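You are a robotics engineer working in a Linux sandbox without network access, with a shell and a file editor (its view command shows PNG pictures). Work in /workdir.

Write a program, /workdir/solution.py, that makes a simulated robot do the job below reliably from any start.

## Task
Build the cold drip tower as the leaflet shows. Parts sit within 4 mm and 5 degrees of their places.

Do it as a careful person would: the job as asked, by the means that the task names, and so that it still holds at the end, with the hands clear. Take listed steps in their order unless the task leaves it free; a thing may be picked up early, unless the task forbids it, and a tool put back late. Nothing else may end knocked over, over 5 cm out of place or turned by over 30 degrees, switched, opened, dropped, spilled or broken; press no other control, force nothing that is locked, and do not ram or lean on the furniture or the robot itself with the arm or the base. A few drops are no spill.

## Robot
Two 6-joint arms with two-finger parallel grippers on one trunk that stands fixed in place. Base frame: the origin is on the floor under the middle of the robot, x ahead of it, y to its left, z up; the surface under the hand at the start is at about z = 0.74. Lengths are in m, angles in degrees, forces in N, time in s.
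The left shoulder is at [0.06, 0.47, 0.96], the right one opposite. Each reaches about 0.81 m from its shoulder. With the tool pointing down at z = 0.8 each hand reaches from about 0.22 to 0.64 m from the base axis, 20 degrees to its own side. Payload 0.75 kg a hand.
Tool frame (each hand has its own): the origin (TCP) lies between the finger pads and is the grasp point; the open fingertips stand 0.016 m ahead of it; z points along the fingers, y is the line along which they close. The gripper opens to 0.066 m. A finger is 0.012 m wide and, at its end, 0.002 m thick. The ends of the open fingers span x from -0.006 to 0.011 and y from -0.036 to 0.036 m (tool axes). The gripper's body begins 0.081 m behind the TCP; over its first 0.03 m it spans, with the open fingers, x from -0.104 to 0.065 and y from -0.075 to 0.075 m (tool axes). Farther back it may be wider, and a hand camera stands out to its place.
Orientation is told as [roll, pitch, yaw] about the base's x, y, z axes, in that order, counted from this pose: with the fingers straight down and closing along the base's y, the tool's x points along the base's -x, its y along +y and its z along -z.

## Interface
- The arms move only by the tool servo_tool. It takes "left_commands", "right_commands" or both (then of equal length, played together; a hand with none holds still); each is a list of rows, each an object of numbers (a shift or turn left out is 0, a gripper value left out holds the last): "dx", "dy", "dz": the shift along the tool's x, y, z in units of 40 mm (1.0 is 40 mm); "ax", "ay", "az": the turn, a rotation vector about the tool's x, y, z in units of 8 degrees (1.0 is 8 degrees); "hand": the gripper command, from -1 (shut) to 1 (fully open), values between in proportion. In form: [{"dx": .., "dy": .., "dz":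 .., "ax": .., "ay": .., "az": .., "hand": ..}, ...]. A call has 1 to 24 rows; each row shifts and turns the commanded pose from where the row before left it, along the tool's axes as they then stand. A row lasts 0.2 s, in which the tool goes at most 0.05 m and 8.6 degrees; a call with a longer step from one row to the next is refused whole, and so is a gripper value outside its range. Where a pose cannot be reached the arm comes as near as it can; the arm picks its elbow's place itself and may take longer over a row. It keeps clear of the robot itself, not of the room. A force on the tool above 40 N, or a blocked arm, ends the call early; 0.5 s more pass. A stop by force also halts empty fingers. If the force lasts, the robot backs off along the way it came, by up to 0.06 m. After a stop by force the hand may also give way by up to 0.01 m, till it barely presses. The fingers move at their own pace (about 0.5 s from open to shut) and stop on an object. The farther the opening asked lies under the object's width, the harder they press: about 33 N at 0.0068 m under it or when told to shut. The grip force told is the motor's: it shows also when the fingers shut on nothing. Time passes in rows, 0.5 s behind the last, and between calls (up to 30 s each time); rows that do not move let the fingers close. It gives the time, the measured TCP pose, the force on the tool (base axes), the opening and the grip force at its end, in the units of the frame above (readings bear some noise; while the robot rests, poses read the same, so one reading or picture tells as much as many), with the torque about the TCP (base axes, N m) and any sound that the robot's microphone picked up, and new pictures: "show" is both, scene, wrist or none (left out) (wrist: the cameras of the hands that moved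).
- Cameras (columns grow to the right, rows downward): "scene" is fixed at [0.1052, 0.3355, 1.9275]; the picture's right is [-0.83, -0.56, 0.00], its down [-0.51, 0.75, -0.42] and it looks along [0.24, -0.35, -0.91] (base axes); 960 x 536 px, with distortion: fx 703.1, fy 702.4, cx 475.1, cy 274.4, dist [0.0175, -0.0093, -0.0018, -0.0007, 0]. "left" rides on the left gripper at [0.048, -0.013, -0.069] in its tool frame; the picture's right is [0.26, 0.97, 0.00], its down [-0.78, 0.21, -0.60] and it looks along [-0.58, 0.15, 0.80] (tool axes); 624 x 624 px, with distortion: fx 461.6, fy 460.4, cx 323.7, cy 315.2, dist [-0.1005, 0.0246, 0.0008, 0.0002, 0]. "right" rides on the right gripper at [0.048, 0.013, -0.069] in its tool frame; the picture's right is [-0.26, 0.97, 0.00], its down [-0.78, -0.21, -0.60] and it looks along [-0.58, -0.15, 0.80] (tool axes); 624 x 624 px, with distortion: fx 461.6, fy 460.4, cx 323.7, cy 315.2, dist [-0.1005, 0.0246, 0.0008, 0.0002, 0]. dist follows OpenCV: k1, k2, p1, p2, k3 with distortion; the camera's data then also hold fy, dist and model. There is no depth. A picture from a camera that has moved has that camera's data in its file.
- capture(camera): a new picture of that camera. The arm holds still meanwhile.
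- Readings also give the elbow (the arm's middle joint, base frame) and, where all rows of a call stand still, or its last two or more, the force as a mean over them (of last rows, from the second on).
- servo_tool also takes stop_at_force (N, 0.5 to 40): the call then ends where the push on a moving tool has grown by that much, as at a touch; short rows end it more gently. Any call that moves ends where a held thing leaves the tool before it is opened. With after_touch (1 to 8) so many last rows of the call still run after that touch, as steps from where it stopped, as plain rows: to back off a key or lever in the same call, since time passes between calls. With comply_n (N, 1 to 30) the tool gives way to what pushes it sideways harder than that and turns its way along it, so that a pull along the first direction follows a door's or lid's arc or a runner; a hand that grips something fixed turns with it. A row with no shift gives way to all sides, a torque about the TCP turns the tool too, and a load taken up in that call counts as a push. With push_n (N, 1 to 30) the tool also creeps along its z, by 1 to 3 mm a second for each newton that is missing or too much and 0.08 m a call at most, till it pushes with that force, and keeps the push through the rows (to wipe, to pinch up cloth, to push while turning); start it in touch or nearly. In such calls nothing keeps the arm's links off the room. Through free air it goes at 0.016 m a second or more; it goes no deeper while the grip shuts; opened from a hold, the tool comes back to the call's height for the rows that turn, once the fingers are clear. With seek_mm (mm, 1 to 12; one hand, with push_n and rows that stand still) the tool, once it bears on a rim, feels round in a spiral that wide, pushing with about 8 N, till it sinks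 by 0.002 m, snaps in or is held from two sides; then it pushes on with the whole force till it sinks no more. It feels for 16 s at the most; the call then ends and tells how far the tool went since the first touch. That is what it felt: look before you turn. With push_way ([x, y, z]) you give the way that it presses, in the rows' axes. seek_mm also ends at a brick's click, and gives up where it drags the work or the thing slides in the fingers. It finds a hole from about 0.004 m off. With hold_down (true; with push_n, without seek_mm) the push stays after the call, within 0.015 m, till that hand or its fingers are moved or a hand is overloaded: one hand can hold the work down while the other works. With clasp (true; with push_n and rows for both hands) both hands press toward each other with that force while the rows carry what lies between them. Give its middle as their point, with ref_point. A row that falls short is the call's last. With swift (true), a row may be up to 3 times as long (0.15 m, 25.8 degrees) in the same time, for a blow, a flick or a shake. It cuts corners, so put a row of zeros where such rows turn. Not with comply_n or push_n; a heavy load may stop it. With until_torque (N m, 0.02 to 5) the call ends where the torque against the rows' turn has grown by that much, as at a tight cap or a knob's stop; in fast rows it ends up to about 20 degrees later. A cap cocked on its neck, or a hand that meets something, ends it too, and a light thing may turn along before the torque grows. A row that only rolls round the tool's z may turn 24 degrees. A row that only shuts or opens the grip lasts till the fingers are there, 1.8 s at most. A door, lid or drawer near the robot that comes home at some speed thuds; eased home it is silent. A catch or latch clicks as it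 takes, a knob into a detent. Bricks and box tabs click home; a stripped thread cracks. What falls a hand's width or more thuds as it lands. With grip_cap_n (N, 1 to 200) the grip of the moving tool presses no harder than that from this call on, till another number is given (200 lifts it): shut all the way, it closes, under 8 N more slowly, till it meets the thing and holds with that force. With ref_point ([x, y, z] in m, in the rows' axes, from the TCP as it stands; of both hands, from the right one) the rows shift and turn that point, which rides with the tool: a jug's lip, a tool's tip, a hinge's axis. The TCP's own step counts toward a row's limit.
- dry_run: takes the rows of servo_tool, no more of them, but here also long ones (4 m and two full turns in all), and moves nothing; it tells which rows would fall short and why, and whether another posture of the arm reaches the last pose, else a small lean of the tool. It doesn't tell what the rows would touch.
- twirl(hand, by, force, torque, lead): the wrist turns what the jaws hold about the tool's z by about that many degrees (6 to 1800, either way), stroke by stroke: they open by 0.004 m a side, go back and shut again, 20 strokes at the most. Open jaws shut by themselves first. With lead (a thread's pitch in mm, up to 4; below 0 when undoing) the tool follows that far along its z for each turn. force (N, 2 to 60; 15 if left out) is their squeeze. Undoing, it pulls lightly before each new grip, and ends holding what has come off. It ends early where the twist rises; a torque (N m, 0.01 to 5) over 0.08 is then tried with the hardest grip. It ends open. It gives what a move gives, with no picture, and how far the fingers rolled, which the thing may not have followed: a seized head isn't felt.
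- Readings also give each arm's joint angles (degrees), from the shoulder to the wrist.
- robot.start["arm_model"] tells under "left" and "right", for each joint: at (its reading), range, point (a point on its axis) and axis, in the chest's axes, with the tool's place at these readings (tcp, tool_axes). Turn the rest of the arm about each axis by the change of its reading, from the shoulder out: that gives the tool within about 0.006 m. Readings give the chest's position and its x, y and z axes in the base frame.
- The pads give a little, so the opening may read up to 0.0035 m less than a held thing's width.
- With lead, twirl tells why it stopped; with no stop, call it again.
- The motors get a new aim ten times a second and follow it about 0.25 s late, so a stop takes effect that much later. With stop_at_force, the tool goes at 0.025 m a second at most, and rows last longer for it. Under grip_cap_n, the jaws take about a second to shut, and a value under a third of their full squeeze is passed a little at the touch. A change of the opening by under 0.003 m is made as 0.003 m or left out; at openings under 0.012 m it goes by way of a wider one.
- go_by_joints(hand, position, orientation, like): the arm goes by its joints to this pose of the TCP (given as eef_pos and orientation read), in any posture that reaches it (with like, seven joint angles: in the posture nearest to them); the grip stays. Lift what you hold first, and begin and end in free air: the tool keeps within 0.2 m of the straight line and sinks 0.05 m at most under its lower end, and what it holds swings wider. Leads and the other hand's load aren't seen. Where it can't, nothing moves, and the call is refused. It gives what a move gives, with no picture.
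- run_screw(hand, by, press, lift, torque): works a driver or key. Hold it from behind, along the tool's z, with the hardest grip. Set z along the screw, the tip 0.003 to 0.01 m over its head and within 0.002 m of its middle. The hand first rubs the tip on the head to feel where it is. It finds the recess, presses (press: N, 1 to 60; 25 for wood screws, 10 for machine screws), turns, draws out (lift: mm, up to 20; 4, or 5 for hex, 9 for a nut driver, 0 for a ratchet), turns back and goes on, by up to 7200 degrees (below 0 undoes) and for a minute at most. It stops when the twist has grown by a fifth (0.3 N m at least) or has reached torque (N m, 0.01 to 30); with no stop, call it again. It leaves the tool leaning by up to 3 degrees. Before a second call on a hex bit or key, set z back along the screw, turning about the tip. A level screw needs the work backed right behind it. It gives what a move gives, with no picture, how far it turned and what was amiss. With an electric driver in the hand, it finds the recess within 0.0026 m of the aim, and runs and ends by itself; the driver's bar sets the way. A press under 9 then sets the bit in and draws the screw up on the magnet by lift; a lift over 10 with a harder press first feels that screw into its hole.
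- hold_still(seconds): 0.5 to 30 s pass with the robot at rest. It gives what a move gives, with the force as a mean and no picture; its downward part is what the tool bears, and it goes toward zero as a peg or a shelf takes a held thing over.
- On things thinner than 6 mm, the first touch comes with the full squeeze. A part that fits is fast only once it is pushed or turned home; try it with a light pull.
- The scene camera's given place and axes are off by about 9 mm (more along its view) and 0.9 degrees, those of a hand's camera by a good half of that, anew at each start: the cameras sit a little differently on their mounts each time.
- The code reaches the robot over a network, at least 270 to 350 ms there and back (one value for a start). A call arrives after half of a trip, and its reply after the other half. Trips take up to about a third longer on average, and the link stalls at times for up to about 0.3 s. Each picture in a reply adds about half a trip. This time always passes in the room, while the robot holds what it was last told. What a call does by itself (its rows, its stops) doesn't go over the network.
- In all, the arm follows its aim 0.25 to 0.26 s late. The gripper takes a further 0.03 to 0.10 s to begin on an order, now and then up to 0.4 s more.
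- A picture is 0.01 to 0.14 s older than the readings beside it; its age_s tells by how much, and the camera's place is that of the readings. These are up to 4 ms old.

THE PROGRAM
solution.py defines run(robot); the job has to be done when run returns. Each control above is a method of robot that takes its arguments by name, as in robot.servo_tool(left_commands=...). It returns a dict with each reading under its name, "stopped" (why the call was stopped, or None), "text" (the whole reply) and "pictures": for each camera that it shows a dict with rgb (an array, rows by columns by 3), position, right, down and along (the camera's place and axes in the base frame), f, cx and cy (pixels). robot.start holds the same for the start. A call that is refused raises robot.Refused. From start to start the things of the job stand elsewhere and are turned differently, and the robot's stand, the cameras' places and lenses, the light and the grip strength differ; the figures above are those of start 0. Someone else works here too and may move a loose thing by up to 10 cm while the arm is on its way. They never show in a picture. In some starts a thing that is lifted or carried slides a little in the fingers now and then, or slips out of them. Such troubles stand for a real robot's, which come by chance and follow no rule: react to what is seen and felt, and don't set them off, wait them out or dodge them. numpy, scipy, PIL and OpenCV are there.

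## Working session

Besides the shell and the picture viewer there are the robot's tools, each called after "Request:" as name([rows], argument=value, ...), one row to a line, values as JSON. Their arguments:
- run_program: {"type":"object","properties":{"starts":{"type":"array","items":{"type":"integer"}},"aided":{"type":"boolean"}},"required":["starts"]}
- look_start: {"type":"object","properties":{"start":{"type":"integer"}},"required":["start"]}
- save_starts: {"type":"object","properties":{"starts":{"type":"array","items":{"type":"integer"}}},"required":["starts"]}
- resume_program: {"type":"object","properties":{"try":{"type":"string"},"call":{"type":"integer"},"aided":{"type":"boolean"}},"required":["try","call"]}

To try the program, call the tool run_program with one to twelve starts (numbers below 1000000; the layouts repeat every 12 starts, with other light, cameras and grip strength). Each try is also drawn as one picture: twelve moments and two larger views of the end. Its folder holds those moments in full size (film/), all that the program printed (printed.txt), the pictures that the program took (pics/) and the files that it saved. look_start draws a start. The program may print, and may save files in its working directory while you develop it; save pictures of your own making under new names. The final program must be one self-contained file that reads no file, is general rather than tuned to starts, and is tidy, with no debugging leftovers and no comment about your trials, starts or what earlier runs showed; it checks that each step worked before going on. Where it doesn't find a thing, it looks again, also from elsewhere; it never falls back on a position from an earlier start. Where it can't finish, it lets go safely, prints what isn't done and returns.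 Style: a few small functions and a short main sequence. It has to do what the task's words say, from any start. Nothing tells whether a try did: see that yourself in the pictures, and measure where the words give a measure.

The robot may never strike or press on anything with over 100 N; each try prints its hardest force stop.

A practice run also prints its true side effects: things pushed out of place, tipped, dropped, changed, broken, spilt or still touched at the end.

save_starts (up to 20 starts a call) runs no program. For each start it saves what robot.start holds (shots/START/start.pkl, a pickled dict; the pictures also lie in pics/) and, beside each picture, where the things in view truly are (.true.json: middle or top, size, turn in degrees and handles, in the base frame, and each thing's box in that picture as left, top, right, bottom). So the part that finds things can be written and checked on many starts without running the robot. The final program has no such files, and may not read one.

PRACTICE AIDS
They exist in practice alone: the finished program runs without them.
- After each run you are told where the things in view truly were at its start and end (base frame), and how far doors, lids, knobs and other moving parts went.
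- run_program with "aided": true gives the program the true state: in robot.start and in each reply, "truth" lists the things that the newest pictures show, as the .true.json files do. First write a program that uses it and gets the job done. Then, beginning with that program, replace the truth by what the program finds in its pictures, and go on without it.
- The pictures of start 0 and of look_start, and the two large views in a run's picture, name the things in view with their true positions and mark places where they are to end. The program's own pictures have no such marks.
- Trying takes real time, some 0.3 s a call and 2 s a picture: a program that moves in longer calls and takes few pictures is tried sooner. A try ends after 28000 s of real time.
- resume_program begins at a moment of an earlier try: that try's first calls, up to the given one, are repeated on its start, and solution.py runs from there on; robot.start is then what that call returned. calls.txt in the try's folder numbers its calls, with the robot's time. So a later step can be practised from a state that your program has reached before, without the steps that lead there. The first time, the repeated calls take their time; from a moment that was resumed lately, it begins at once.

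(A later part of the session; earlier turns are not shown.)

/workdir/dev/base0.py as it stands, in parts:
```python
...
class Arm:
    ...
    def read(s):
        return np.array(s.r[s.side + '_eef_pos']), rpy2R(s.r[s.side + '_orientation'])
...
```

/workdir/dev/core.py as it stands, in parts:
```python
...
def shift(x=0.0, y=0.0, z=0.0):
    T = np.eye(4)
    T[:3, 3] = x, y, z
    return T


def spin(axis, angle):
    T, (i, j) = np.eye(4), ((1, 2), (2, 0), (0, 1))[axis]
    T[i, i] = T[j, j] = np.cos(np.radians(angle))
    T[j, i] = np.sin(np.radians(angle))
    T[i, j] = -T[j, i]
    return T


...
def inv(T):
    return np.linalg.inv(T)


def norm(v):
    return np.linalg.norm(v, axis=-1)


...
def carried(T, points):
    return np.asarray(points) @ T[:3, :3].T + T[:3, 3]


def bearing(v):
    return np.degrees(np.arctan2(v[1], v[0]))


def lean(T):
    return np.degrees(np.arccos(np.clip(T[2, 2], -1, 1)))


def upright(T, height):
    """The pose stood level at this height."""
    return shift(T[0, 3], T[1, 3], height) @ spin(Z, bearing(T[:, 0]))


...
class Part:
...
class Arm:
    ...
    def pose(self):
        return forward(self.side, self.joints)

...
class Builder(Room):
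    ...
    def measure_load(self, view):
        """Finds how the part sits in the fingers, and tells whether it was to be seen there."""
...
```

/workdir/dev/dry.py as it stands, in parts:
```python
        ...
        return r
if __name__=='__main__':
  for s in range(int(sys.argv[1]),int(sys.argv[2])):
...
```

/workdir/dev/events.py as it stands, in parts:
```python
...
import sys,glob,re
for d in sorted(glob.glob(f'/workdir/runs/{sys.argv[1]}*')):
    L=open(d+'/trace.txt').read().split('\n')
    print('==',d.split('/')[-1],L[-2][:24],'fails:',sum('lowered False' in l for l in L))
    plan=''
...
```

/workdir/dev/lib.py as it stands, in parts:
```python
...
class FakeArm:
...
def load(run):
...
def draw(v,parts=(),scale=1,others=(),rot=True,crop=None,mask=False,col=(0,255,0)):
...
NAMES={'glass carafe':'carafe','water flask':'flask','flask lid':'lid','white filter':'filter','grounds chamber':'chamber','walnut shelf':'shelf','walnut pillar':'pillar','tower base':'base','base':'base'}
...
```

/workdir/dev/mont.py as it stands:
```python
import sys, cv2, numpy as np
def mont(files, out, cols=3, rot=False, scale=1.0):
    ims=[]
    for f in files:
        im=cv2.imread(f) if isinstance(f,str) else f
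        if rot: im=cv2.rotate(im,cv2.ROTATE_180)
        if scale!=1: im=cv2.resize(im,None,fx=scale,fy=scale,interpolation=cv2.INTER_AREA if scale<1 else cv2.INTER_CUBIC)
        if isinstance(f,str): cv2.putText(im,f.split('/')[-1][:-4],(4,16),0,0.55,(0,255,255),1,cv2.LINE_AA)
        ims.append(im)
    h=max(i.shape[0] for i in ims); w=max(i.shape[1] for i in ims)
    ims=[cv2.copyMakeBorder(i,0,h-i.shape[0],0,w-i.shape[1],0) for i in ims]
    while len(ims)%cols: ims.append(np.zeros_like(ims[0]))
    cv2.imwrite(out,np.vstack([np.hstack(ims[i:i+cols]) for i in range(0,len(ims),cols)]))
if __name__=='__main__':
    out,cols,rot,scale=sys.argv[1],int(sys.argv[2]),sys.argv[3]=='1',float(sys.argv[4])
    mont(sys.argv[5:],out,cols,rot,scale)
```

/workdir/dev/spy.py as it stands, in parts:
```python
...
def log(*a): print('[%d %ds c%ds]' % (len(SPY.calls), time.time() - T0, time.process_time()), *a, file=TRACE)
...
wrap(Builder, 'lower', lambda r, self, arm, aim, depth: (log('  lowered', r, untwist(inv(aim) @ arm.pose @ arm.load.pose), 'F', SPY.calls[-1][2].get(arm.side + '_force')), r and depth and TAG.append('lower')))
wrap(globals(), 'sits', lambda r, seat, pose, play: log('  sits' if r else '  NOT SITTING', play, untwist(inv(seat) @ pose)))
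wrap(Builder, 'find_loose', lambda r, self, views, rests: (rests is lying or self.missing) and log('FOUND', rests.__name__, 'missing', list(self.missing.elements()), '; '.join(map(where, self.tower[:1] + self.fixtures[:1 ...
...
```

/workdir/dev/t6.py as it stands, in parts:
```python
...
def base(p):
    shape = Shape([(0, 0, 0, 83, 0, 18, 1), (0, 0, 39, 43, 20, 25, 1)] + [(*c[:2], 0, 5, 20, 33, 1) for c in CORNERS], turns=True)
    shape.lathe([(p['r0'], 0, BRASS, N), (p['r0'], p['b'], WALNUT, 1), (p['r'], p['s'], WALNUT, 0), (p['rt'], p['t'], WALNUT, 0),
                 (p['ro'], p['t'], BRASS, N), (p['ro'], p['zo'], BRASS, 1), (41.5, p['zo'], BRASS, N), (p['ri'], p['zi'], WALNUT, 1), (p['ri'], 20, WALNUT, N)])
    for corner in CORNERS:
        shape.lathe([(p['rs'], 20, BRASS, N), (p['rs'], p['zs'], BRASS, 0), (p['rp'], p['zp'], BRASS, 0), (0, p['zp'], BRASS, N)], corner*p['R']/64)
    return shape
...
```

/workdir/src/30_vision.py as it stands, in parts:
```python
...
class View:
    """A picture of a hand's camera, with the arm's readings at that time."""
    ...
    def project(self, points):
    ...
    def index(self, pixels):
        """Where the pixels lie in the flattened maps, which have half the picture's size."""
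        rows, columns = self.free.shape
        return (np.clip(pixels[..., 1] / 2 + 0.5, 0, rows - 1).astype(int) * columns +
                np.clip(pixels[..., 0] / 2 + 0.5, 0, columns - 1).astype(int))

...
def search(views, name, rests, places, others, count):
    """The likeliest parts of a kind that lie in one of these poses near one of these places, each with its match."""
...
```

```bash
cd /workdir; cat > dev/ev.py <<'E'
"""ev.py prefix: compact digest: per PLAN with problems"""
import sys,glob,re
for d in sorted(glob.glob(f'/workdir/runs/{sys.argv[1]}*')):
    L=open(d+'/trace.txt').read().split('\n')
    print('==',d.split('/')[-1],L[-2][:24],'plans',sum('PLAN' in l for l in L))
    plan='';acc=[];view='';shown=0
    def flush():
        global shown
        if acc and (len(acc)>1 or acc[0][0]!='b'):
            shown+=1
            if shown<int(sys.argv[2]) if len(sys.argv)>2 else shown<7: print('  ',re.sub(r'\s+',' ',plan)[:118],'::',' '.join(acc)[:260])
    for l in L:
        m=re.search(r'view (\d+)',l)
        if m: view=m.group(1)
        if 'PLAN' in l: flush(); acc=[]; plan='v'+view+' '+l[l.index('PLAN')+5:].replace('.','').replace('tilt ','t')
        if 'lowered False' in l: acc.append('b')
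        if 'NOT SITTING' in l: acc.append('N'+re.sub(r'\s+',' ',l[l.index('SITTING')+7:]))
        if 'TROUBLE' in l: acc.append('T(v%s c%s):'%(view,l[1:].split()[0])+l[l.index('TROUBLE')+8:][:52]+';')
    flush()
E
python3 dev/ev.py 016
```

```text
== 016_start30 [557 1616s c203s] END plans 11
   v41 left t10 shelf [372 116 740] hd -60 -> shelf [425 -67 862] hd -67 final :: b b b T(v47 c201):the left arm can't reach there;
   v49 left t10 shelf [425 163 740] hd 30 -> shelf [426 -68 862] hd -67 final :: T(v63 c249):the shelf is not where it was;
   v63 left t10 shelf [345 113 740] hd -94 -> shelf [426 -68 862] hd -67 final :: b b b T(v82 c315):the left arm can't reach there;
   v84 left t20 shelf [371 144 740] hd 30 -> shelf [425 -66 862] hd -67 final :: b b T(v102 c385):the left arm can't reach there;
   v104 right t20 shelf [332 121 740] hd 60 -> shelf [426 -67 862] hd 53 final :: T(v122 c448):the shelf is not where it was; N 4 [ 0.6 0.4 -3. -5.7 -3.3 0.2]
   v122 right t10 shelf [425 -68 859] hd 54 -> shelf [424 -68 862] hd 53 final :: T(v140 c502):the shelf is not where it was; N 4 [ 0.5 1.1 -2.9 -6. -3.5 -0.5]
== 016_start31 [588 1659s c203s] END plans 14
   v74 left t10 pillar [557 298 752] hd -15 -> pillar [446 83 874] hd -47 final :: N 3 [ 4.8 0.9 1.3 0.5 -2.5 -0.2] b b b b b N 3 [ 5.2 1. 2.1 0. -1.1 -0. ] b b b b T(v90 c411):the pillar does not go in;
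== 016_start32 [655 1830s c257s] END plans 15
    :: T(v c46):the pictures of the base disagree; T(v c90):the pictures of the base disagree;
   v right t38 carafe [ 403 -282 740] hd 135 -> carafe [506 24 762] hd 46 final :: N 3 [-3. 1. 1.1 0.4 3.1 -0.1]
   v123 left t20 shelf [334 227 740] hd 65 -> shelf [505 26 974] hd -74 final :: T(v125 c477):the shelf is not where it was;
   v155 right t46 lid [ 580 -262 740] hd 75 -> lid [ 507 26 1056] hd 46 final :: b b b b
== 016_start33 [545 1517s c203s] END plans 13
    :: T(v c45):the pictures of the base disagree;
   v46 left t38 pillar [575 304 752] hd -45 -> pillar [564 -16 762] hd -49 final :: b b
   v97 left t20 pillar [634 193 752] hd -30 -> pillar [474 48 874] hd -49 final :: b b
== 016_start34 [566 1645s c200s] END plans 14
   v72 left t10 pillar [550 346 752] hd -15 -> pillar [448 91 874] hd -51 final :: N 3 [ 4.1 0.8 2.7 0.3 -1.7 0.3] b b N 3 [ 4.2 0.6 2.2 0.3 -0.7 -0.5] N 3 [ 3.7 1.3 1.5 -0.1 -0.7 0.4] b N 3 [ 4.5 1.3 1.8 0.2 -0.8 0.3] b b b b T(v90 c407):the pillar does not go in;
== 016_start35 [831 2139s c251s] END plans 20
   v60 right t10 filter [ 470 -474 740] hd 0 -> filter [ 451 -111 880] hd 43 final :: T(v62 c251):the filter is not where it was;
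   v92 left t30 pillar [556 140 752] hd -30 -> pillar [420 -54 874] hd -62 final :: N 3 [ 4.6 0.3 2. 0.5 -1.7 -0.3] b b b b b N 3 [ 4.4 2.6 1.2 0.6 -1.1 0.2] b N 3 [ 5.4 -0.4 1.9 0.7 -1.6 -0.4] b b T(v109 c473):the pillar does not go in;
   v111 left t30 pillar [560 85 752] hd -45 -> pillar [419 -54 874] hd -61 final :: N 3 [ 4.4 0.9 0.8 0.6 -1.9 0.3] b b b b b b b b b b T(v137 c601):the pillar does not go in;
== 016_start36 [863 2172s c269s] END plans 19
    :: T(v c44):the pictures of the base disagree; T(v c131):not to be seen: shelf;
   v83 left t38 pillar [533 102 752] hd -60 -> pillar [507 -64 762] hd -56 final :: b b b b b b b b b b T(v97 c377):the left arm can't reach there;
   v133 right t20 chamber [ 687 -406 740] hd -0 -> chamber [ 544 -118 862] hd 34 final :: N 3 [0. 0.9 4.2 0.1 0.6 0.2]
   v152 right t30 pillar [349 35 740] hd 60 -> pillar [ 605 -116 874] hd 33 final :: N 3 [ 0.7 -0.1 4. 0. -0.2 -0.3]
   v194 right t30 lid [ 515 -435 740] hd 45 -> lid [ 543 -119 1056] hd 34 final :: N 3 [ 0.9 0.1 4.3 0.1 -0.5 -0.1] N 3 [ 0.8 0.5 4.1 0.2 0. -0. ] b b
== 016_start37 [700 2176s c379s] END plans 15
   v79 left t20 pillar [385 174 752] hd -45 -> pillar [378 -9 874] hd -50 final :: b b b b T(v87 c388):the left arm can't reach there; T(v89 c406):the pillar is not where it was; T(v89 c438):the left arm stopped: stopped in row 12 (left hand):;
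   v120 left t20 pillar [543 246 740] hd -30 -> pillar [366 -15 874] hd -53 final :: T(v124 c508):the tower is not where it was;
   v126 right t10 pillar [242 45 740] hd 30 -> pillar [366 -15 874] hd 52 final :: T(v142 c565):the tower is not where it was;
   v144 right t10 pillar [ 543 -332 740] hd -0 -> pillar [366 -15 874] hd 52 final :: T(v160 c622):the tower is not where it was;
   v162 right t10 pillar [ 500 -334 740] hd 15 -> pillar [366 -15 874] hd 52 final :: T(v178 c681):the tower is not where it was;
== 016_start38 [752 2760s c1028s] END plans 14
   v right t10 carafe [ 301 -219 740] hd 45 -> carafe [ 475 -179 762] hd 33 final :: N 3 [-4.4 1.1 1.6 0.5 2.4 -0. ]
   v46 left t10 pillar [518 103 752] hd -45 -> pillar [283 74 740] hd -60 RELAY :: T(v50 c203):the left arm stopped: stopped in row 1 (left hand): ; b T(v52 c220):the pillar is not where it was; T(v52 c256):not to be seen: pillar;
   v109 left t46 pillar [573 102 752] hd -60 -> pillar [ 427 -138 874] hd -57 final :: N 3 [ 3.4 -0.5 1.6 -0.1 -1.7 -0.4]
   v122 right t10 pillar [362 -6 740] hd 60 -> pillar [ 463 -242 874] hd 34 final :: T(v128 c516):no pillar is to be seen;
   v128 right t46 pillar [ 759 -603 740] hd -15 -> pillar [ 535 -160 874] hd 109 final :: T(v140 c550):the pillar is not where it was; T(v140 c587):not to be seen: pillar; T(v140 c634):no pillar is to be seen; T(v140 c660):no pillar is to be seen; T(v140 c699):no pillar is to be seen; T(v140 c750):no pillar is to be seen;
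== 016_start39 [442 1410s c178s] END plans 13
```

```bash
cd /workdir && awk '/PLAN/{n++} n==9' runs/016_start31/trace.txt | cut -c1-150 | head -40; cat > dev/tw.py <<'E'
"""tw.py run a b: tower estimate and load against the truth for each view"""
from lib import *
TN={v:k for k,v in NAMES.items()}; TN['base']='tower base'
HALF=dict(carafe=42,pillar=63,shelf=6,chamber=38,filter=34,flask=45,lid=15.5)
V,calls=pickle.load(open(f'/workdir/runs/{sys.argv[1]}/log.pkl','rb'))[:2]
cal=None
for i,d in enumerate(V):
    for t in d['truth'] or []:
        if t['name']=='tower base': base=shift(*np.array(t['centre'][:2])*1000,740)@spin(Z,t['yaw']+90)
    ms=d['measures']
    if ms and ms[-1]['who']=='measure_tower':
        T=ms[-1]; L=max(ms[:-1],key=lambda m:m['result'][1]); name=L['parts'][0][0]
        if cal is None: cal=T['parts'][0][1]@inv(base); cal=cal@base@spin(Z,-120*round(bearing((inv(base)@cal@base)[:,0])/120))@inv(base)
        if int(sys.argv[2])<=i<=int(sys.argv[3]):
            tower=T['result'][0]@T['frame']; mid=carried(L['result'][0]@L['parts'][0][1],[0,0,HALF[name]])
            ts=[carried(cal,np.array(t['centre'])*1000) for t in d['truth'] if t['name']==TN[name]]; t=min(ts,key=lambda t:norm(t-mid))
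            tl=[(x['tilt']) for x in d['truth'] if x['name']==TN[name] and norm(carried(cal,np.array(x['centre'])*1000)-t)<1]
            print(i,d['tag'],d['side'],name,'tower err',(tower[:2,3]-(cal@base)[:2,3]).round(1),'yaw %.1f'%((bearing((inv(cal@base)@tower)[:,0])+60)%120-60),'m%.2f n%d'%T['result'][1:],'load err',(mid-t).round(1),'m%.2f'%L['result'][1],'true',(carried(inv(cal),t)).round(),tl)
E
cd dev; python3 tw.py 016_start31 40 95
```

```text
[284 1040s c152s] PLAN left tilt 20 pillar [543. 352. 752.] hd -15 -> pillar [414. -23. 874.] hd -47 final
[288 1050s c153s]   view 69 measure_part pillar [-1.7  0.8  0.9 -0.  -0.   0. ] match 0.95 n 112
[290 1054s c153s]   view 70 measure_part pillar [ 0.  -0.2  0.2 -0.  -0.1  0. ] match 0.93 n 112
[293 1058s c153s]     grip 20.8 force 27.9
[296 1065s c154s]   view 71 measure_load pillar [-0.1 -0.   0.2 -0.3 -0.3  0.1] match 0.96 n 93
[301 1080s c155s]   view 72 measure_load pillar [ 0. -0. -0.  0. -0. -0.] match 0.93 n 93
[301 1081s c155s]   view 72 measure_tower pillar [-0.9  0.8  0.4  0.2 -0.1 -0.2] match 0.51 n 312
[307 1093s c155s]   lowered True [ 0.5  0.   1.1 -0.1 -0.1  0.1] F [6.4, -8.8, 5.5]
[308 1096s c156s]   view 73 measure_load pillar [ 0. -0. -0.  0.  0. -0.] match 0.85 n 85
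[308 1097s c156s]   view 73 measure_tower pillar [-0.   0.   0.2  0.1 -0.1  0.2] match 0.42 n 321
[308 1097s c156s]   sits 3 [-0.2 -0.3  1.  -0.2 -0.1 -0.2]
[312 1106s c157s]   view 74 measure_part pillar [-1.3  1.   1.2  0.1 -0.1 -0. ] match 0.85 n 103
[312 1106s c157s]   sits 4 [-1.6 -0.2  1.2  0.1 -0.  -0. ]
41 put left pillar tower err [-0.7  0.4] yaw -0.4 m0.69 n281 load err [-0.3  0.6  0.6] m0.75 true [449.  81. 857.] [0]
42 lower left pillar tower err [-0.7  0.4] yaw -0.4 m0.75 n261 load err [-0.5 -0.   0.7] m0.68 true [450.  83. 826.] [0]
47 put left shelf tower err [-0.2  0.5] yaw 0.4 m0.52 n201 load err [-15.6   5.6   0.6] m0.79 true [479.  17. 912.] [1]
48 lower left shelf tower err [-0.2  0.7] yaw 0.5 m0.57 n168 load err [-15.8   5.7   0.8] m0.80 true [480.  14. 870.] [0]
53 put right chamber tower err [-1.3 -0.6] yaw 0.4 m0.61 n159 load err [-0.3  1.5 -1. ] m0.66 true [464.  19. 929.] [0]
54 put right chamber tower err [-1.3 -0.6] yaw 0.4 m0.63 n144 load err [-1.9 -0.6  0.5] m0.71 true [465.  19. 936.] [3]
55 lower right chamber tower err [-1.  -0.9] yaw 0.5 m0.62 n189 load err [-0.8 -0.7  0.6] m0.59 true [464.  19. 901.] [0]
60 put right filter tower err [-1.7 -0.9] yaw 0.4 m0.69 n84 load err [-2.2 -0.3  1.7] m0.55 true [465.  18. 992.] [1]
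61 lower right filter tower err [-0.6  0.1] yaw 0.5 m0.54 n254 load err [-1.3 -0.8  2.2] m0.66 true [466.  21. 914.] [1]
66 put left pillar tower err [-0.6  0.1] yaw 0.5 m0.00 n0 load err [-1.7  0.8  1.1] m0.88 true [525.   0. 967.] [1]
67 lower left pillar tower err [ 0.1 -0.5] yaw 0.3 m1.00 n20 load err [-1.7  0.7  0.5] m0.90 true [526.   0. 937.] [0]
72 put left pillar tower err [-0.5  0.5] yaw 0.1 m0.51 n312 load err [-1.8  0.9  0.9] m0.93 true [418. -24. 968.] [1]
73 lower left pillar tower err [-0.6  0.5] yaw 0.3 m0.42 n321 load err [-1.8  1.3  1. ] m0.85 true [417. -23. 937.] [1]
78 put left pillar tower err [-0.9  0.6] yaw 0.1 m0.57 n593 load err [-1.3  1.   1.6] m0.59 true [452.  83. 971.] [0]
79 lower left pillar tower err [-0.9  0.4] yaw 0.1 m0.57 n528 load err [ 0.6 -0.5  1.3] m0.67 true [450.  83. 937.] [0]
80 put left pillar tower err [-1.   0.3] yaw 0.1 m0.58 n576 load err [ 0.1 -0.4  2.1] m0.58 true [450.  83. 968.] [0]
81 put left pillar tower err [-0.8  0.5] yaw 0.1 m0.61 n557 load err [0.6 0.3 1.7] m0.66 true [450.  82. 969.] [3]
82 put left pillar tower err [-0.9  0.6] yaw 0.1 m0.61 n546 load err [0.5 0.7 2.3] m0.67 true [448.  84. 967.] [3]
83 put left pillar tower err [-0.9  0.5] yaw 0.1 m0.63 n542 load err [0.7 0.4 2.3] m0.65 true [448.  82. 967.] [3]
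84 put left pillar tower err [-1.   0.4] yaw 0.1 m0.62 n560 load err [0.  0.3 2. ] m0.69 true [450.  85. 968.] [4]
85 put left pillar tower err [-0.9  0.7] yaw 0.1 m0.63 n535 load err [0.6 0.6 2. ] m0.71 true [445.  84. 968.] [3]
86 lower left pillar tower err [-0.8  0.6] yaw 0.1 m0.59 n516 load err [ 0.5 -0.4  2.1] m0.64 true [452.  82. 937.] [2]
87 put left pillar tower err [-1.1  0.2] yaw 0.2 m0.61 n569 load err [0.5 0.1 1.6] m0.62 true [451.  82. 969.] [1]
88 put left pillar tower err [-1.   0.6] yaw 0.2 m0.62 n553 load err [ 0.3 -0.1  1.9] m0.64 true [449.  85. 969.] [2]
89 put left pillar tower err [-0.7  0.4] yaw 0.1 m0.62 n558 load err [ 1.  -0.3  1.5] m0.61 true [448.  80. 968.] [2]
90 put left pillar tower err [-1.1  0.2] yaw 0.1 m0.60 n565 load err [ 0.1 -0.8  1.4] m0.66 true [453.  84. 967.] [3]
```

```bash
cd /workdir/dev; cat > s2.py <<'E'
"""s2.py run ids crop scale: load + measured overlays, cropped round the first measured part"""
from lib import *
run=sys.argv[1]; ids=[int(a) for a in sys.argv[2].split(',')]; crop=int(sys.argv[3]); sc=float(sys.argv[4])
arms,V,calls=load(run); ims=[]
for i in ids:
    v=V[i]; ms=v.d['measures']; L=max([m for m in ms if m['who']!='measure_tower'],key=lambda m:m['result'][1])
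    p=Part(L['parts'][0][0],L['result'][0]@L['parts'][0][1]); o=[Part(n,T) for n,T in L['others']]
    ims.append(draw(v,[p],sc,o,crop=(p.middle,crop)))
    if len(sys.argv)>5: ims.append(draw(v,[],sc,crop=(p.middle,crop)))
mont(ims,'/workdir/v/a.png',min(len(ims),4))
E
python3 s2.py 016_start31 72,79 120 2 p
```

```text
(no output)
```

View /workdir/v/a.png

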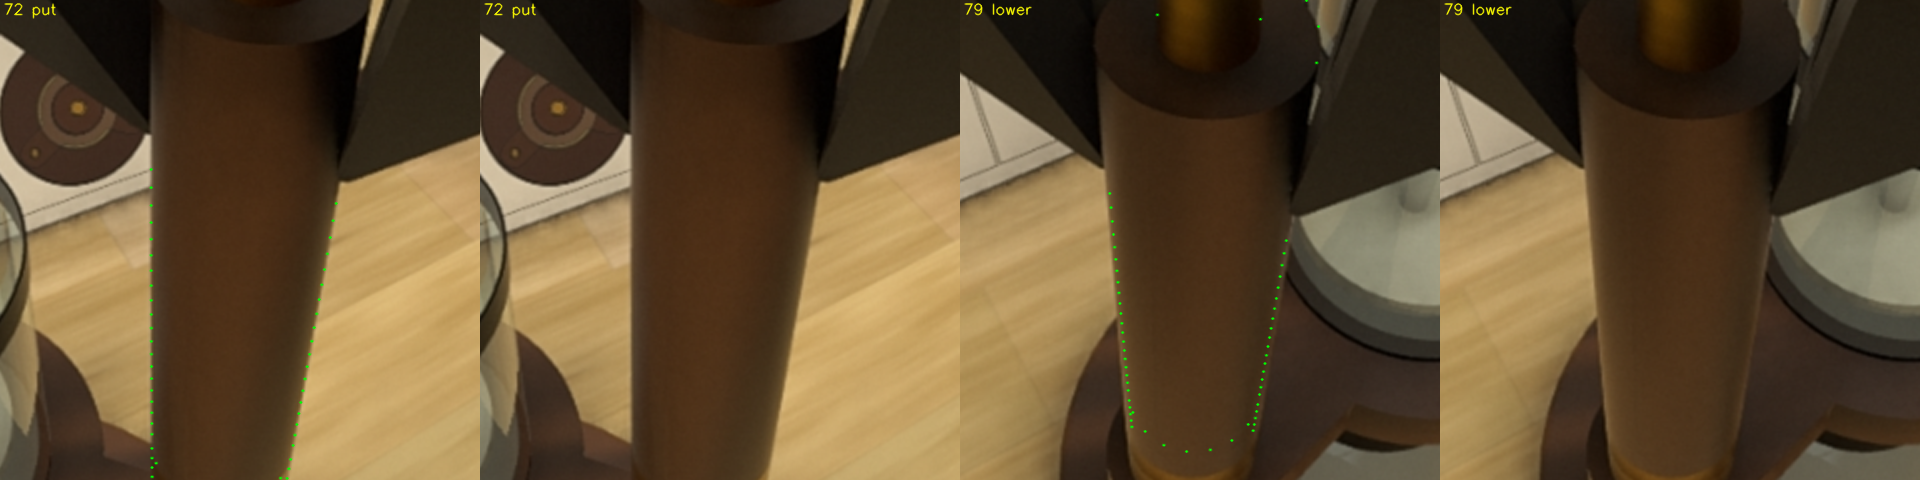

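```bash
cd /workdir/dev; cat > hb_make.py <<'E'
"""collects take->put->lower sequences with truth"""
from lib import *
import os
TN={v:k for k,v in NAMES.items()}; TN['base']='tower base'
out=[]
for run in sorted(os.path.basename(os.path.dirname(p)) for pre in sys.argv[1:] for p in glob.glob(f'/workdir/runs/{pre}*/log.pkl')):
    if run in('011_start16',): continue
    V,calls=pickle.load(open(f'/workdir/runs/{run}/log.pkl','rb'))[:2]
    cal=None; seq=None; S=[]
    for i,d in enumerate(V):
        for t in d['truth'] or []:
            if t['name']=='tower base': base=shift(*np.array(t['centre'][:2])*1000,740)@spin(Z,t['yaw']+90)
        ms=d['measures']; L=[m for m in ms if m['who']=='measure_load']
        if not L: seq=None; continue
        if d['tag']=='take' or seq is None: seq=[]; S.append(seq)
        d=dict(d); d['run'],d['i'],d['base']=run,i,base; seq.append(d)
    out+=[s[:7] for s in S if any(d['measures'][-1]['who']=='measure_tower' for d in s) and s[0]['tag']=='take']
pickle.dump(out,open('/workdir/v/hb.pkl','wb')); print(len(out),sum(map(len,out)))
E
python3 hb_make.py 011 016; ls -la ../v/hb.pkl
cat > hb.py <<'E'
"""hb.py names: replays the in-hand measurement"""
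from lib import *
import collections,os
TN={v:k for k,v in NAMES.items()}
HALF=dict(carafe=42,pillar=63,shelf=6,chamber=38,filter=34,flask=45,lid=15.5)
SEQ=pickle.load(open('/workdir/v/hb.pkl','rb'))
def view(d,arm):
    arm.reading,arm.opening=d['reading'],d['opening']; p=dict(d['pic']); p['rgb']=cv2.imdecode(p['rgb'],1)
    v=View(arm,p); v.rgb=p['rgb']; v.number=d['i']; v.tag=d['run'][-2:]+d['tag']; v.d=d; return v
class B0(Builder):
    def __init__(s): s.o=[]
    def parts(s,but=()): return s.o
def replay(names,B,verbose=False,only=None):
    R=collections.defaultdict(list)
    for seq in SEQ:
        m=seq[0]['measures'][0]; name=m['parts'][0][0]
        if name not in names or only and not only(seq): continue
        arm=FakeArm(seq[0]['side'],seq[0]['cal']); n=0
        for k,d in enumerate(seq):
            v=view(d,arm); B.o=[Part(*x) for x in d['measures'][0]['others']]
            if k==0: arm.load=Part(name,inv(v.hand)@m['parts'][0][1])
            B.measure_load(v); T=d['measures'][-1]
            if T['who']!='measure_tower': continue
            n+=1; tower=upright(T['result'][0]@T['frame'],T['frame'][2,3]); pose=v.hand@arm.load.pose
            cal=tower@shift(z=740-tower[2,3]); cal=cal@spin(Z,-120*round(bearing((inv(d['base'])@cal)[:,0])/120))@inv(d['base'])
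            ts=[(carried(cal,np.array(t['centre'])*1000),t) for t in d['truth'] if t['name']==TN[name]]
            mid=carried(pose,[0,0,HALF[name]])
            if not ts: continue
            c,t=min(ts,key=lambda x:norm(x[0]-mid))
            if name=='shelf': c=c-16*(cal@spin(Z,t['yaw']+90))[:3,0]
            if t['tilt']>1 or norm(c-mid)>20: continue
            foot=c-[0,0,HALF[name]]; h=spin(Z,-bearing(-v.hand[:,0]))[:3,:3]; e=h@(pose[:3,3]-foot)
            R[name+str(int(tower[2,3]//100)),d['tag'] if n<3 else 'later'].append((d['run'][-2:],d['i'],e))
            if verbose: print(d['run'],d['i'],d['tag'],e,'lean %.1f'%lean(pose),t['tilt'])
    for k,L in sorted(R.items()):
        E=np.array([l[2] for l in L]); r=norm(E[:,:2]-[-1,0]); w=np.argsort(-r)[:4]
        print('%-9s%-6s'%k,'%3d'%len(L),'mean',E.mean(0).round(1),'sd',E.std(0).round(1),'>2.5: %d'%(r>2.5).sum(),' '.join('%s/%d(%.1f,%.1f)'%(L[j][0],L[j][1],*E[j,:2]) for j in w),flush=True)
if __name__=='__main__': replay(sys.argv[1].split(','),B0())
E
export OMP_NUM_THREADS=1; time (python3 hb.py pillar > ../v/h1.txt & python3 hb.py carafe,chamber,filter,flask,lid,shelf > ../v/h2.txt; wait); cat ../v/h1.txt ../v/h2.txt
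```

```text
218 733
-rw-r--r-- 1 agent agent 374588262 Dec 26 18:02 ../v/hb.pkl
pillar7  later    5 mean [-1.8 -0.9  1.4] sd [1.  0.9 0.6] >2.5: 1 32/73(-2.8,-2.4) 33/53(-2.6,-1.0) 18/47(-1.7,-1.2) 37/48(0.1,-0.1)
pillar7  lower   40 mean [-1.4 -0.4  0.8] sd [1.4 0.7 0.7] >2.5: 3 33/59(-5.8,-1.7) 17/28(-4.2,1.7) 39/37(-3.8,0.3) 31/42(1.1,-0.6)
pillar7  put     53 mean [-0.9 -0.2  0.9] sd [1.2 0.8 0.7] >2.5: 4 33/58(-3.9,-1.6) 18/45(1.8,-1.1) 14/48(-1.1,2.5) 18/46(1.4,-1.0)
pillar8  later   22 mean [0.4 0.1 1.1] sd [2.1 0.9 0.6] >2.5: 7 31/80(4.8,1.0) 35/98(3.7,1.3) 35/128(3.0,1.5) 34/78(3.0,0.4)
pillar8  lower   39 mean [-0.1 -0.2  1.1] sd [2.  0.7 0.5] >2.5: 8 13/76(5.1,0.4) 31/79(4.6,1.1) 35/97(4.4,1.0) 35/127(3.0,1.1)
pillar8  put     57 mean [-0.2 -0.1  1.1] sd [2.9 1.7 0.5] >2.5: 8 37/160(11.8,-1.2) 37/142(11.1,-2.0) 37/178(11.2,-1.5) 37/124(-1.5,10.8)
carafe7  later    5 mean [-2.2  0.1  0.5] sd [0.7 0.4 0.3] >2.5: 0 32/65(-3.1,0.6) 38/28(-3.0,0.2) 32/66(-2.0,-0.5) 20/23(-1.7,0.0)
carafe7  lower   15 mean [-2.3  0.4  0.5] sd [0.9 0.7 0.5] >2.5: 2 38/26(-4.6,0.5) 18/22(-2.8,2.0) 34/23(-3.4,0.4) 32/64(-3.3,0.3)
carafe7  put     17 mean [-1.2  0.2  0.6] sd [0.7 0.6 0.5] >2.5: 0 33/44(-1.3,1.5) 13/21(0.4,0.3) 14/35(-2.4,0.3) 18/21(-1.8,1.1)
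chamber8 later    4 mean [-0.3 -1.2  0.9] sd [0.5 0.7 0.8] >2.5: 0 36/139(0.1,-1.9) 36/140(-0.7,-1.7) 31/55(0.3,-0.1) 33/78(-0.8,-0.9)
chamber8 lower   13 mean [-1.2  0.   0.8] sd [0.6 0.9 0.4] >2.5: 0 12/58(-2.0,-1.8) 13/52(-1.6,1.5) 32/97(0.4,0.3) 36/138(-1.2,-1.3)
chamber8 put     16 mean [-0.4 -0.1  0.6] sd [0.9 0.6 0.7] >2.5: 1 31/53(2.3,0.3) 20/52(0.9,0.2) 36/137(0.0,-1.2) 32/96(0.4,0.0)
filter8  lower   15 mean [-0.7 -0.2  2.2] sd [1.2 0.7 0.5] >2.5: 1 36/146(2.0,-1.2) 32/103(1.2,-1.0) 33/84(-2.8,-0.1) 37/66(0.7,0.4)
filter8  put     15 mean [-0.5  0.   2.1] sd [0.7 0.8 0.7] >2.5: 0 36/145(0.5,-1.2) 32/102(0.7,-0.0) 12/63(-1.2,-1.6) 39/66(-1.0,-1.4)
flask9   later    1 mean [-0.7  0.1  0.2] sd [0. 0. 0.] >2.5: 0 32/154(-0.7,0.1)
flask9   lower   12 mean [-1.2  0.2  0.3] sd [0.8 0.8 0.4] >2.5: 0 20/91(-2.8,-0.1) 36/193(-1.0,-1.8) 31/123(0.5,0.8) 13/88(-0.3,1.2)
flask9   put     13 mean [-1.3  0.3  0.2] sd [0.6 0.7 0.5] >2.5: 0 19/87(-0.3,1.5) 12/144(-2.4,0.2) 36/192(-0.6,-1.3) 17/121(-1.9,0.9)
lid10    later    9 mean [ 0.6 -0.9  0.2] sd [0.9 0.9 0.4] >2.5: 4 32/162(1.8,-0.0) 32/163(1.7,-0.2) 36/201(0.4,-2.3) 32/161(1.5,-0.2)
lid10    lower   11 mean [-0.7  0.3  0.2] sd [1.  0.9 0.3] >2.5: 1 31/129(1.4,1.1) 36/199(-0.3,-2.2) 13/94(-0.4,1.4) 14/128(-2.4,0.4)
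lid10    put     15 mean [-0.7  0.4  0.5] sd [1.  0.9 0.4] >2.5: 1 32/160(1.5,1.0) 36/198(-0.2,-2.1) 31/128(0.2,1.7) 32/159(0.7,0.5)
shelf8   later    2 mean [-0.   0.4  0.9] sd [0.2 0.4 0.1] >2.5: 0 30/47(0.2,0.0) 30/81(-0.3,0.8)
shelf8   lower   20 mean [-0.4  0.1  0.8] sd [0.5 0.4 0.5] >2.5: 0 37/54(0.5,0.3) 13/46(0.4,0.3) 30/121(0.3,0.5) 39/55(0.1,-0.3)
shelf8   put     22 mean [-0.3  0.2  0.7] sd [0.5 0.5 0.6] >2.5: 0 30/156(0.5,0.2) 30/80(0.2,0.9) 37/53(0.4,0.2) 30/120(0.3,0.4)
shelf9   later    2 mean [-0.9  0.2  0.3] sd [0.4 0.6 0.5] >2.5: 0 31/117(-0.6,0.8) 12/139(-1.3,-0.4)
shelf9   lower   11 mean [-0.5 -0.3  0.4] sd [0.7 0.5 0.5] >2.5: 0 19/82(0.6,-0.2) 13/82(-0.9,-1.6) 39/91(0.4,-0.3) 34/115(0.1,-0.6)
shelf9   put     10 mean [-0.2 -0.4  0.4] sd [1.4 0.6 0.6] >2.5: 1 12/100(3.3,-0.2) 17/103(0.1,-1.4) 19/81(0.3,-0.8) 36/186(-2.3,-0.7)
real	2m15.433s
user	4m9.841s
sys	0m16.513s
```

```bash
cd /workdir/dev; cat > hb_show.py <<'E'
from hb import *
want=[w.split('/') for w in sys.argv[1].split(',')]; ims=[]
for r,i in want:
    d=next(d for s in SEQ for d in s if d['run'][-2:]==r and d['i']==int(i)); v=view(d,FakeArm(d['side'],d['cal']))
    L=max([m for m in d['measures'] if m['who']=='measure_load'],key=lambda m:m['result'][1]); p=Part(L['parts'][0][0],L['result'][0]@L['parts'][0][1])
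    im=draw(v,[p],1.5,[Part(*x) for x in L['others']]); c=(623-v.project(p.middle)[0])*1.5; x=int(np.clip(c-200,0,536))
    ims.append(np.clip((im[:,x:x+400]/255.)**.7*255,0,255).astype(np.uint8))
cv2.imwrite('/workdir/v/a.png',np.hstack(ims))
E
python3 hb_show.py 33/59,13/76,31/79,35/97
```

```text
(no output)
```

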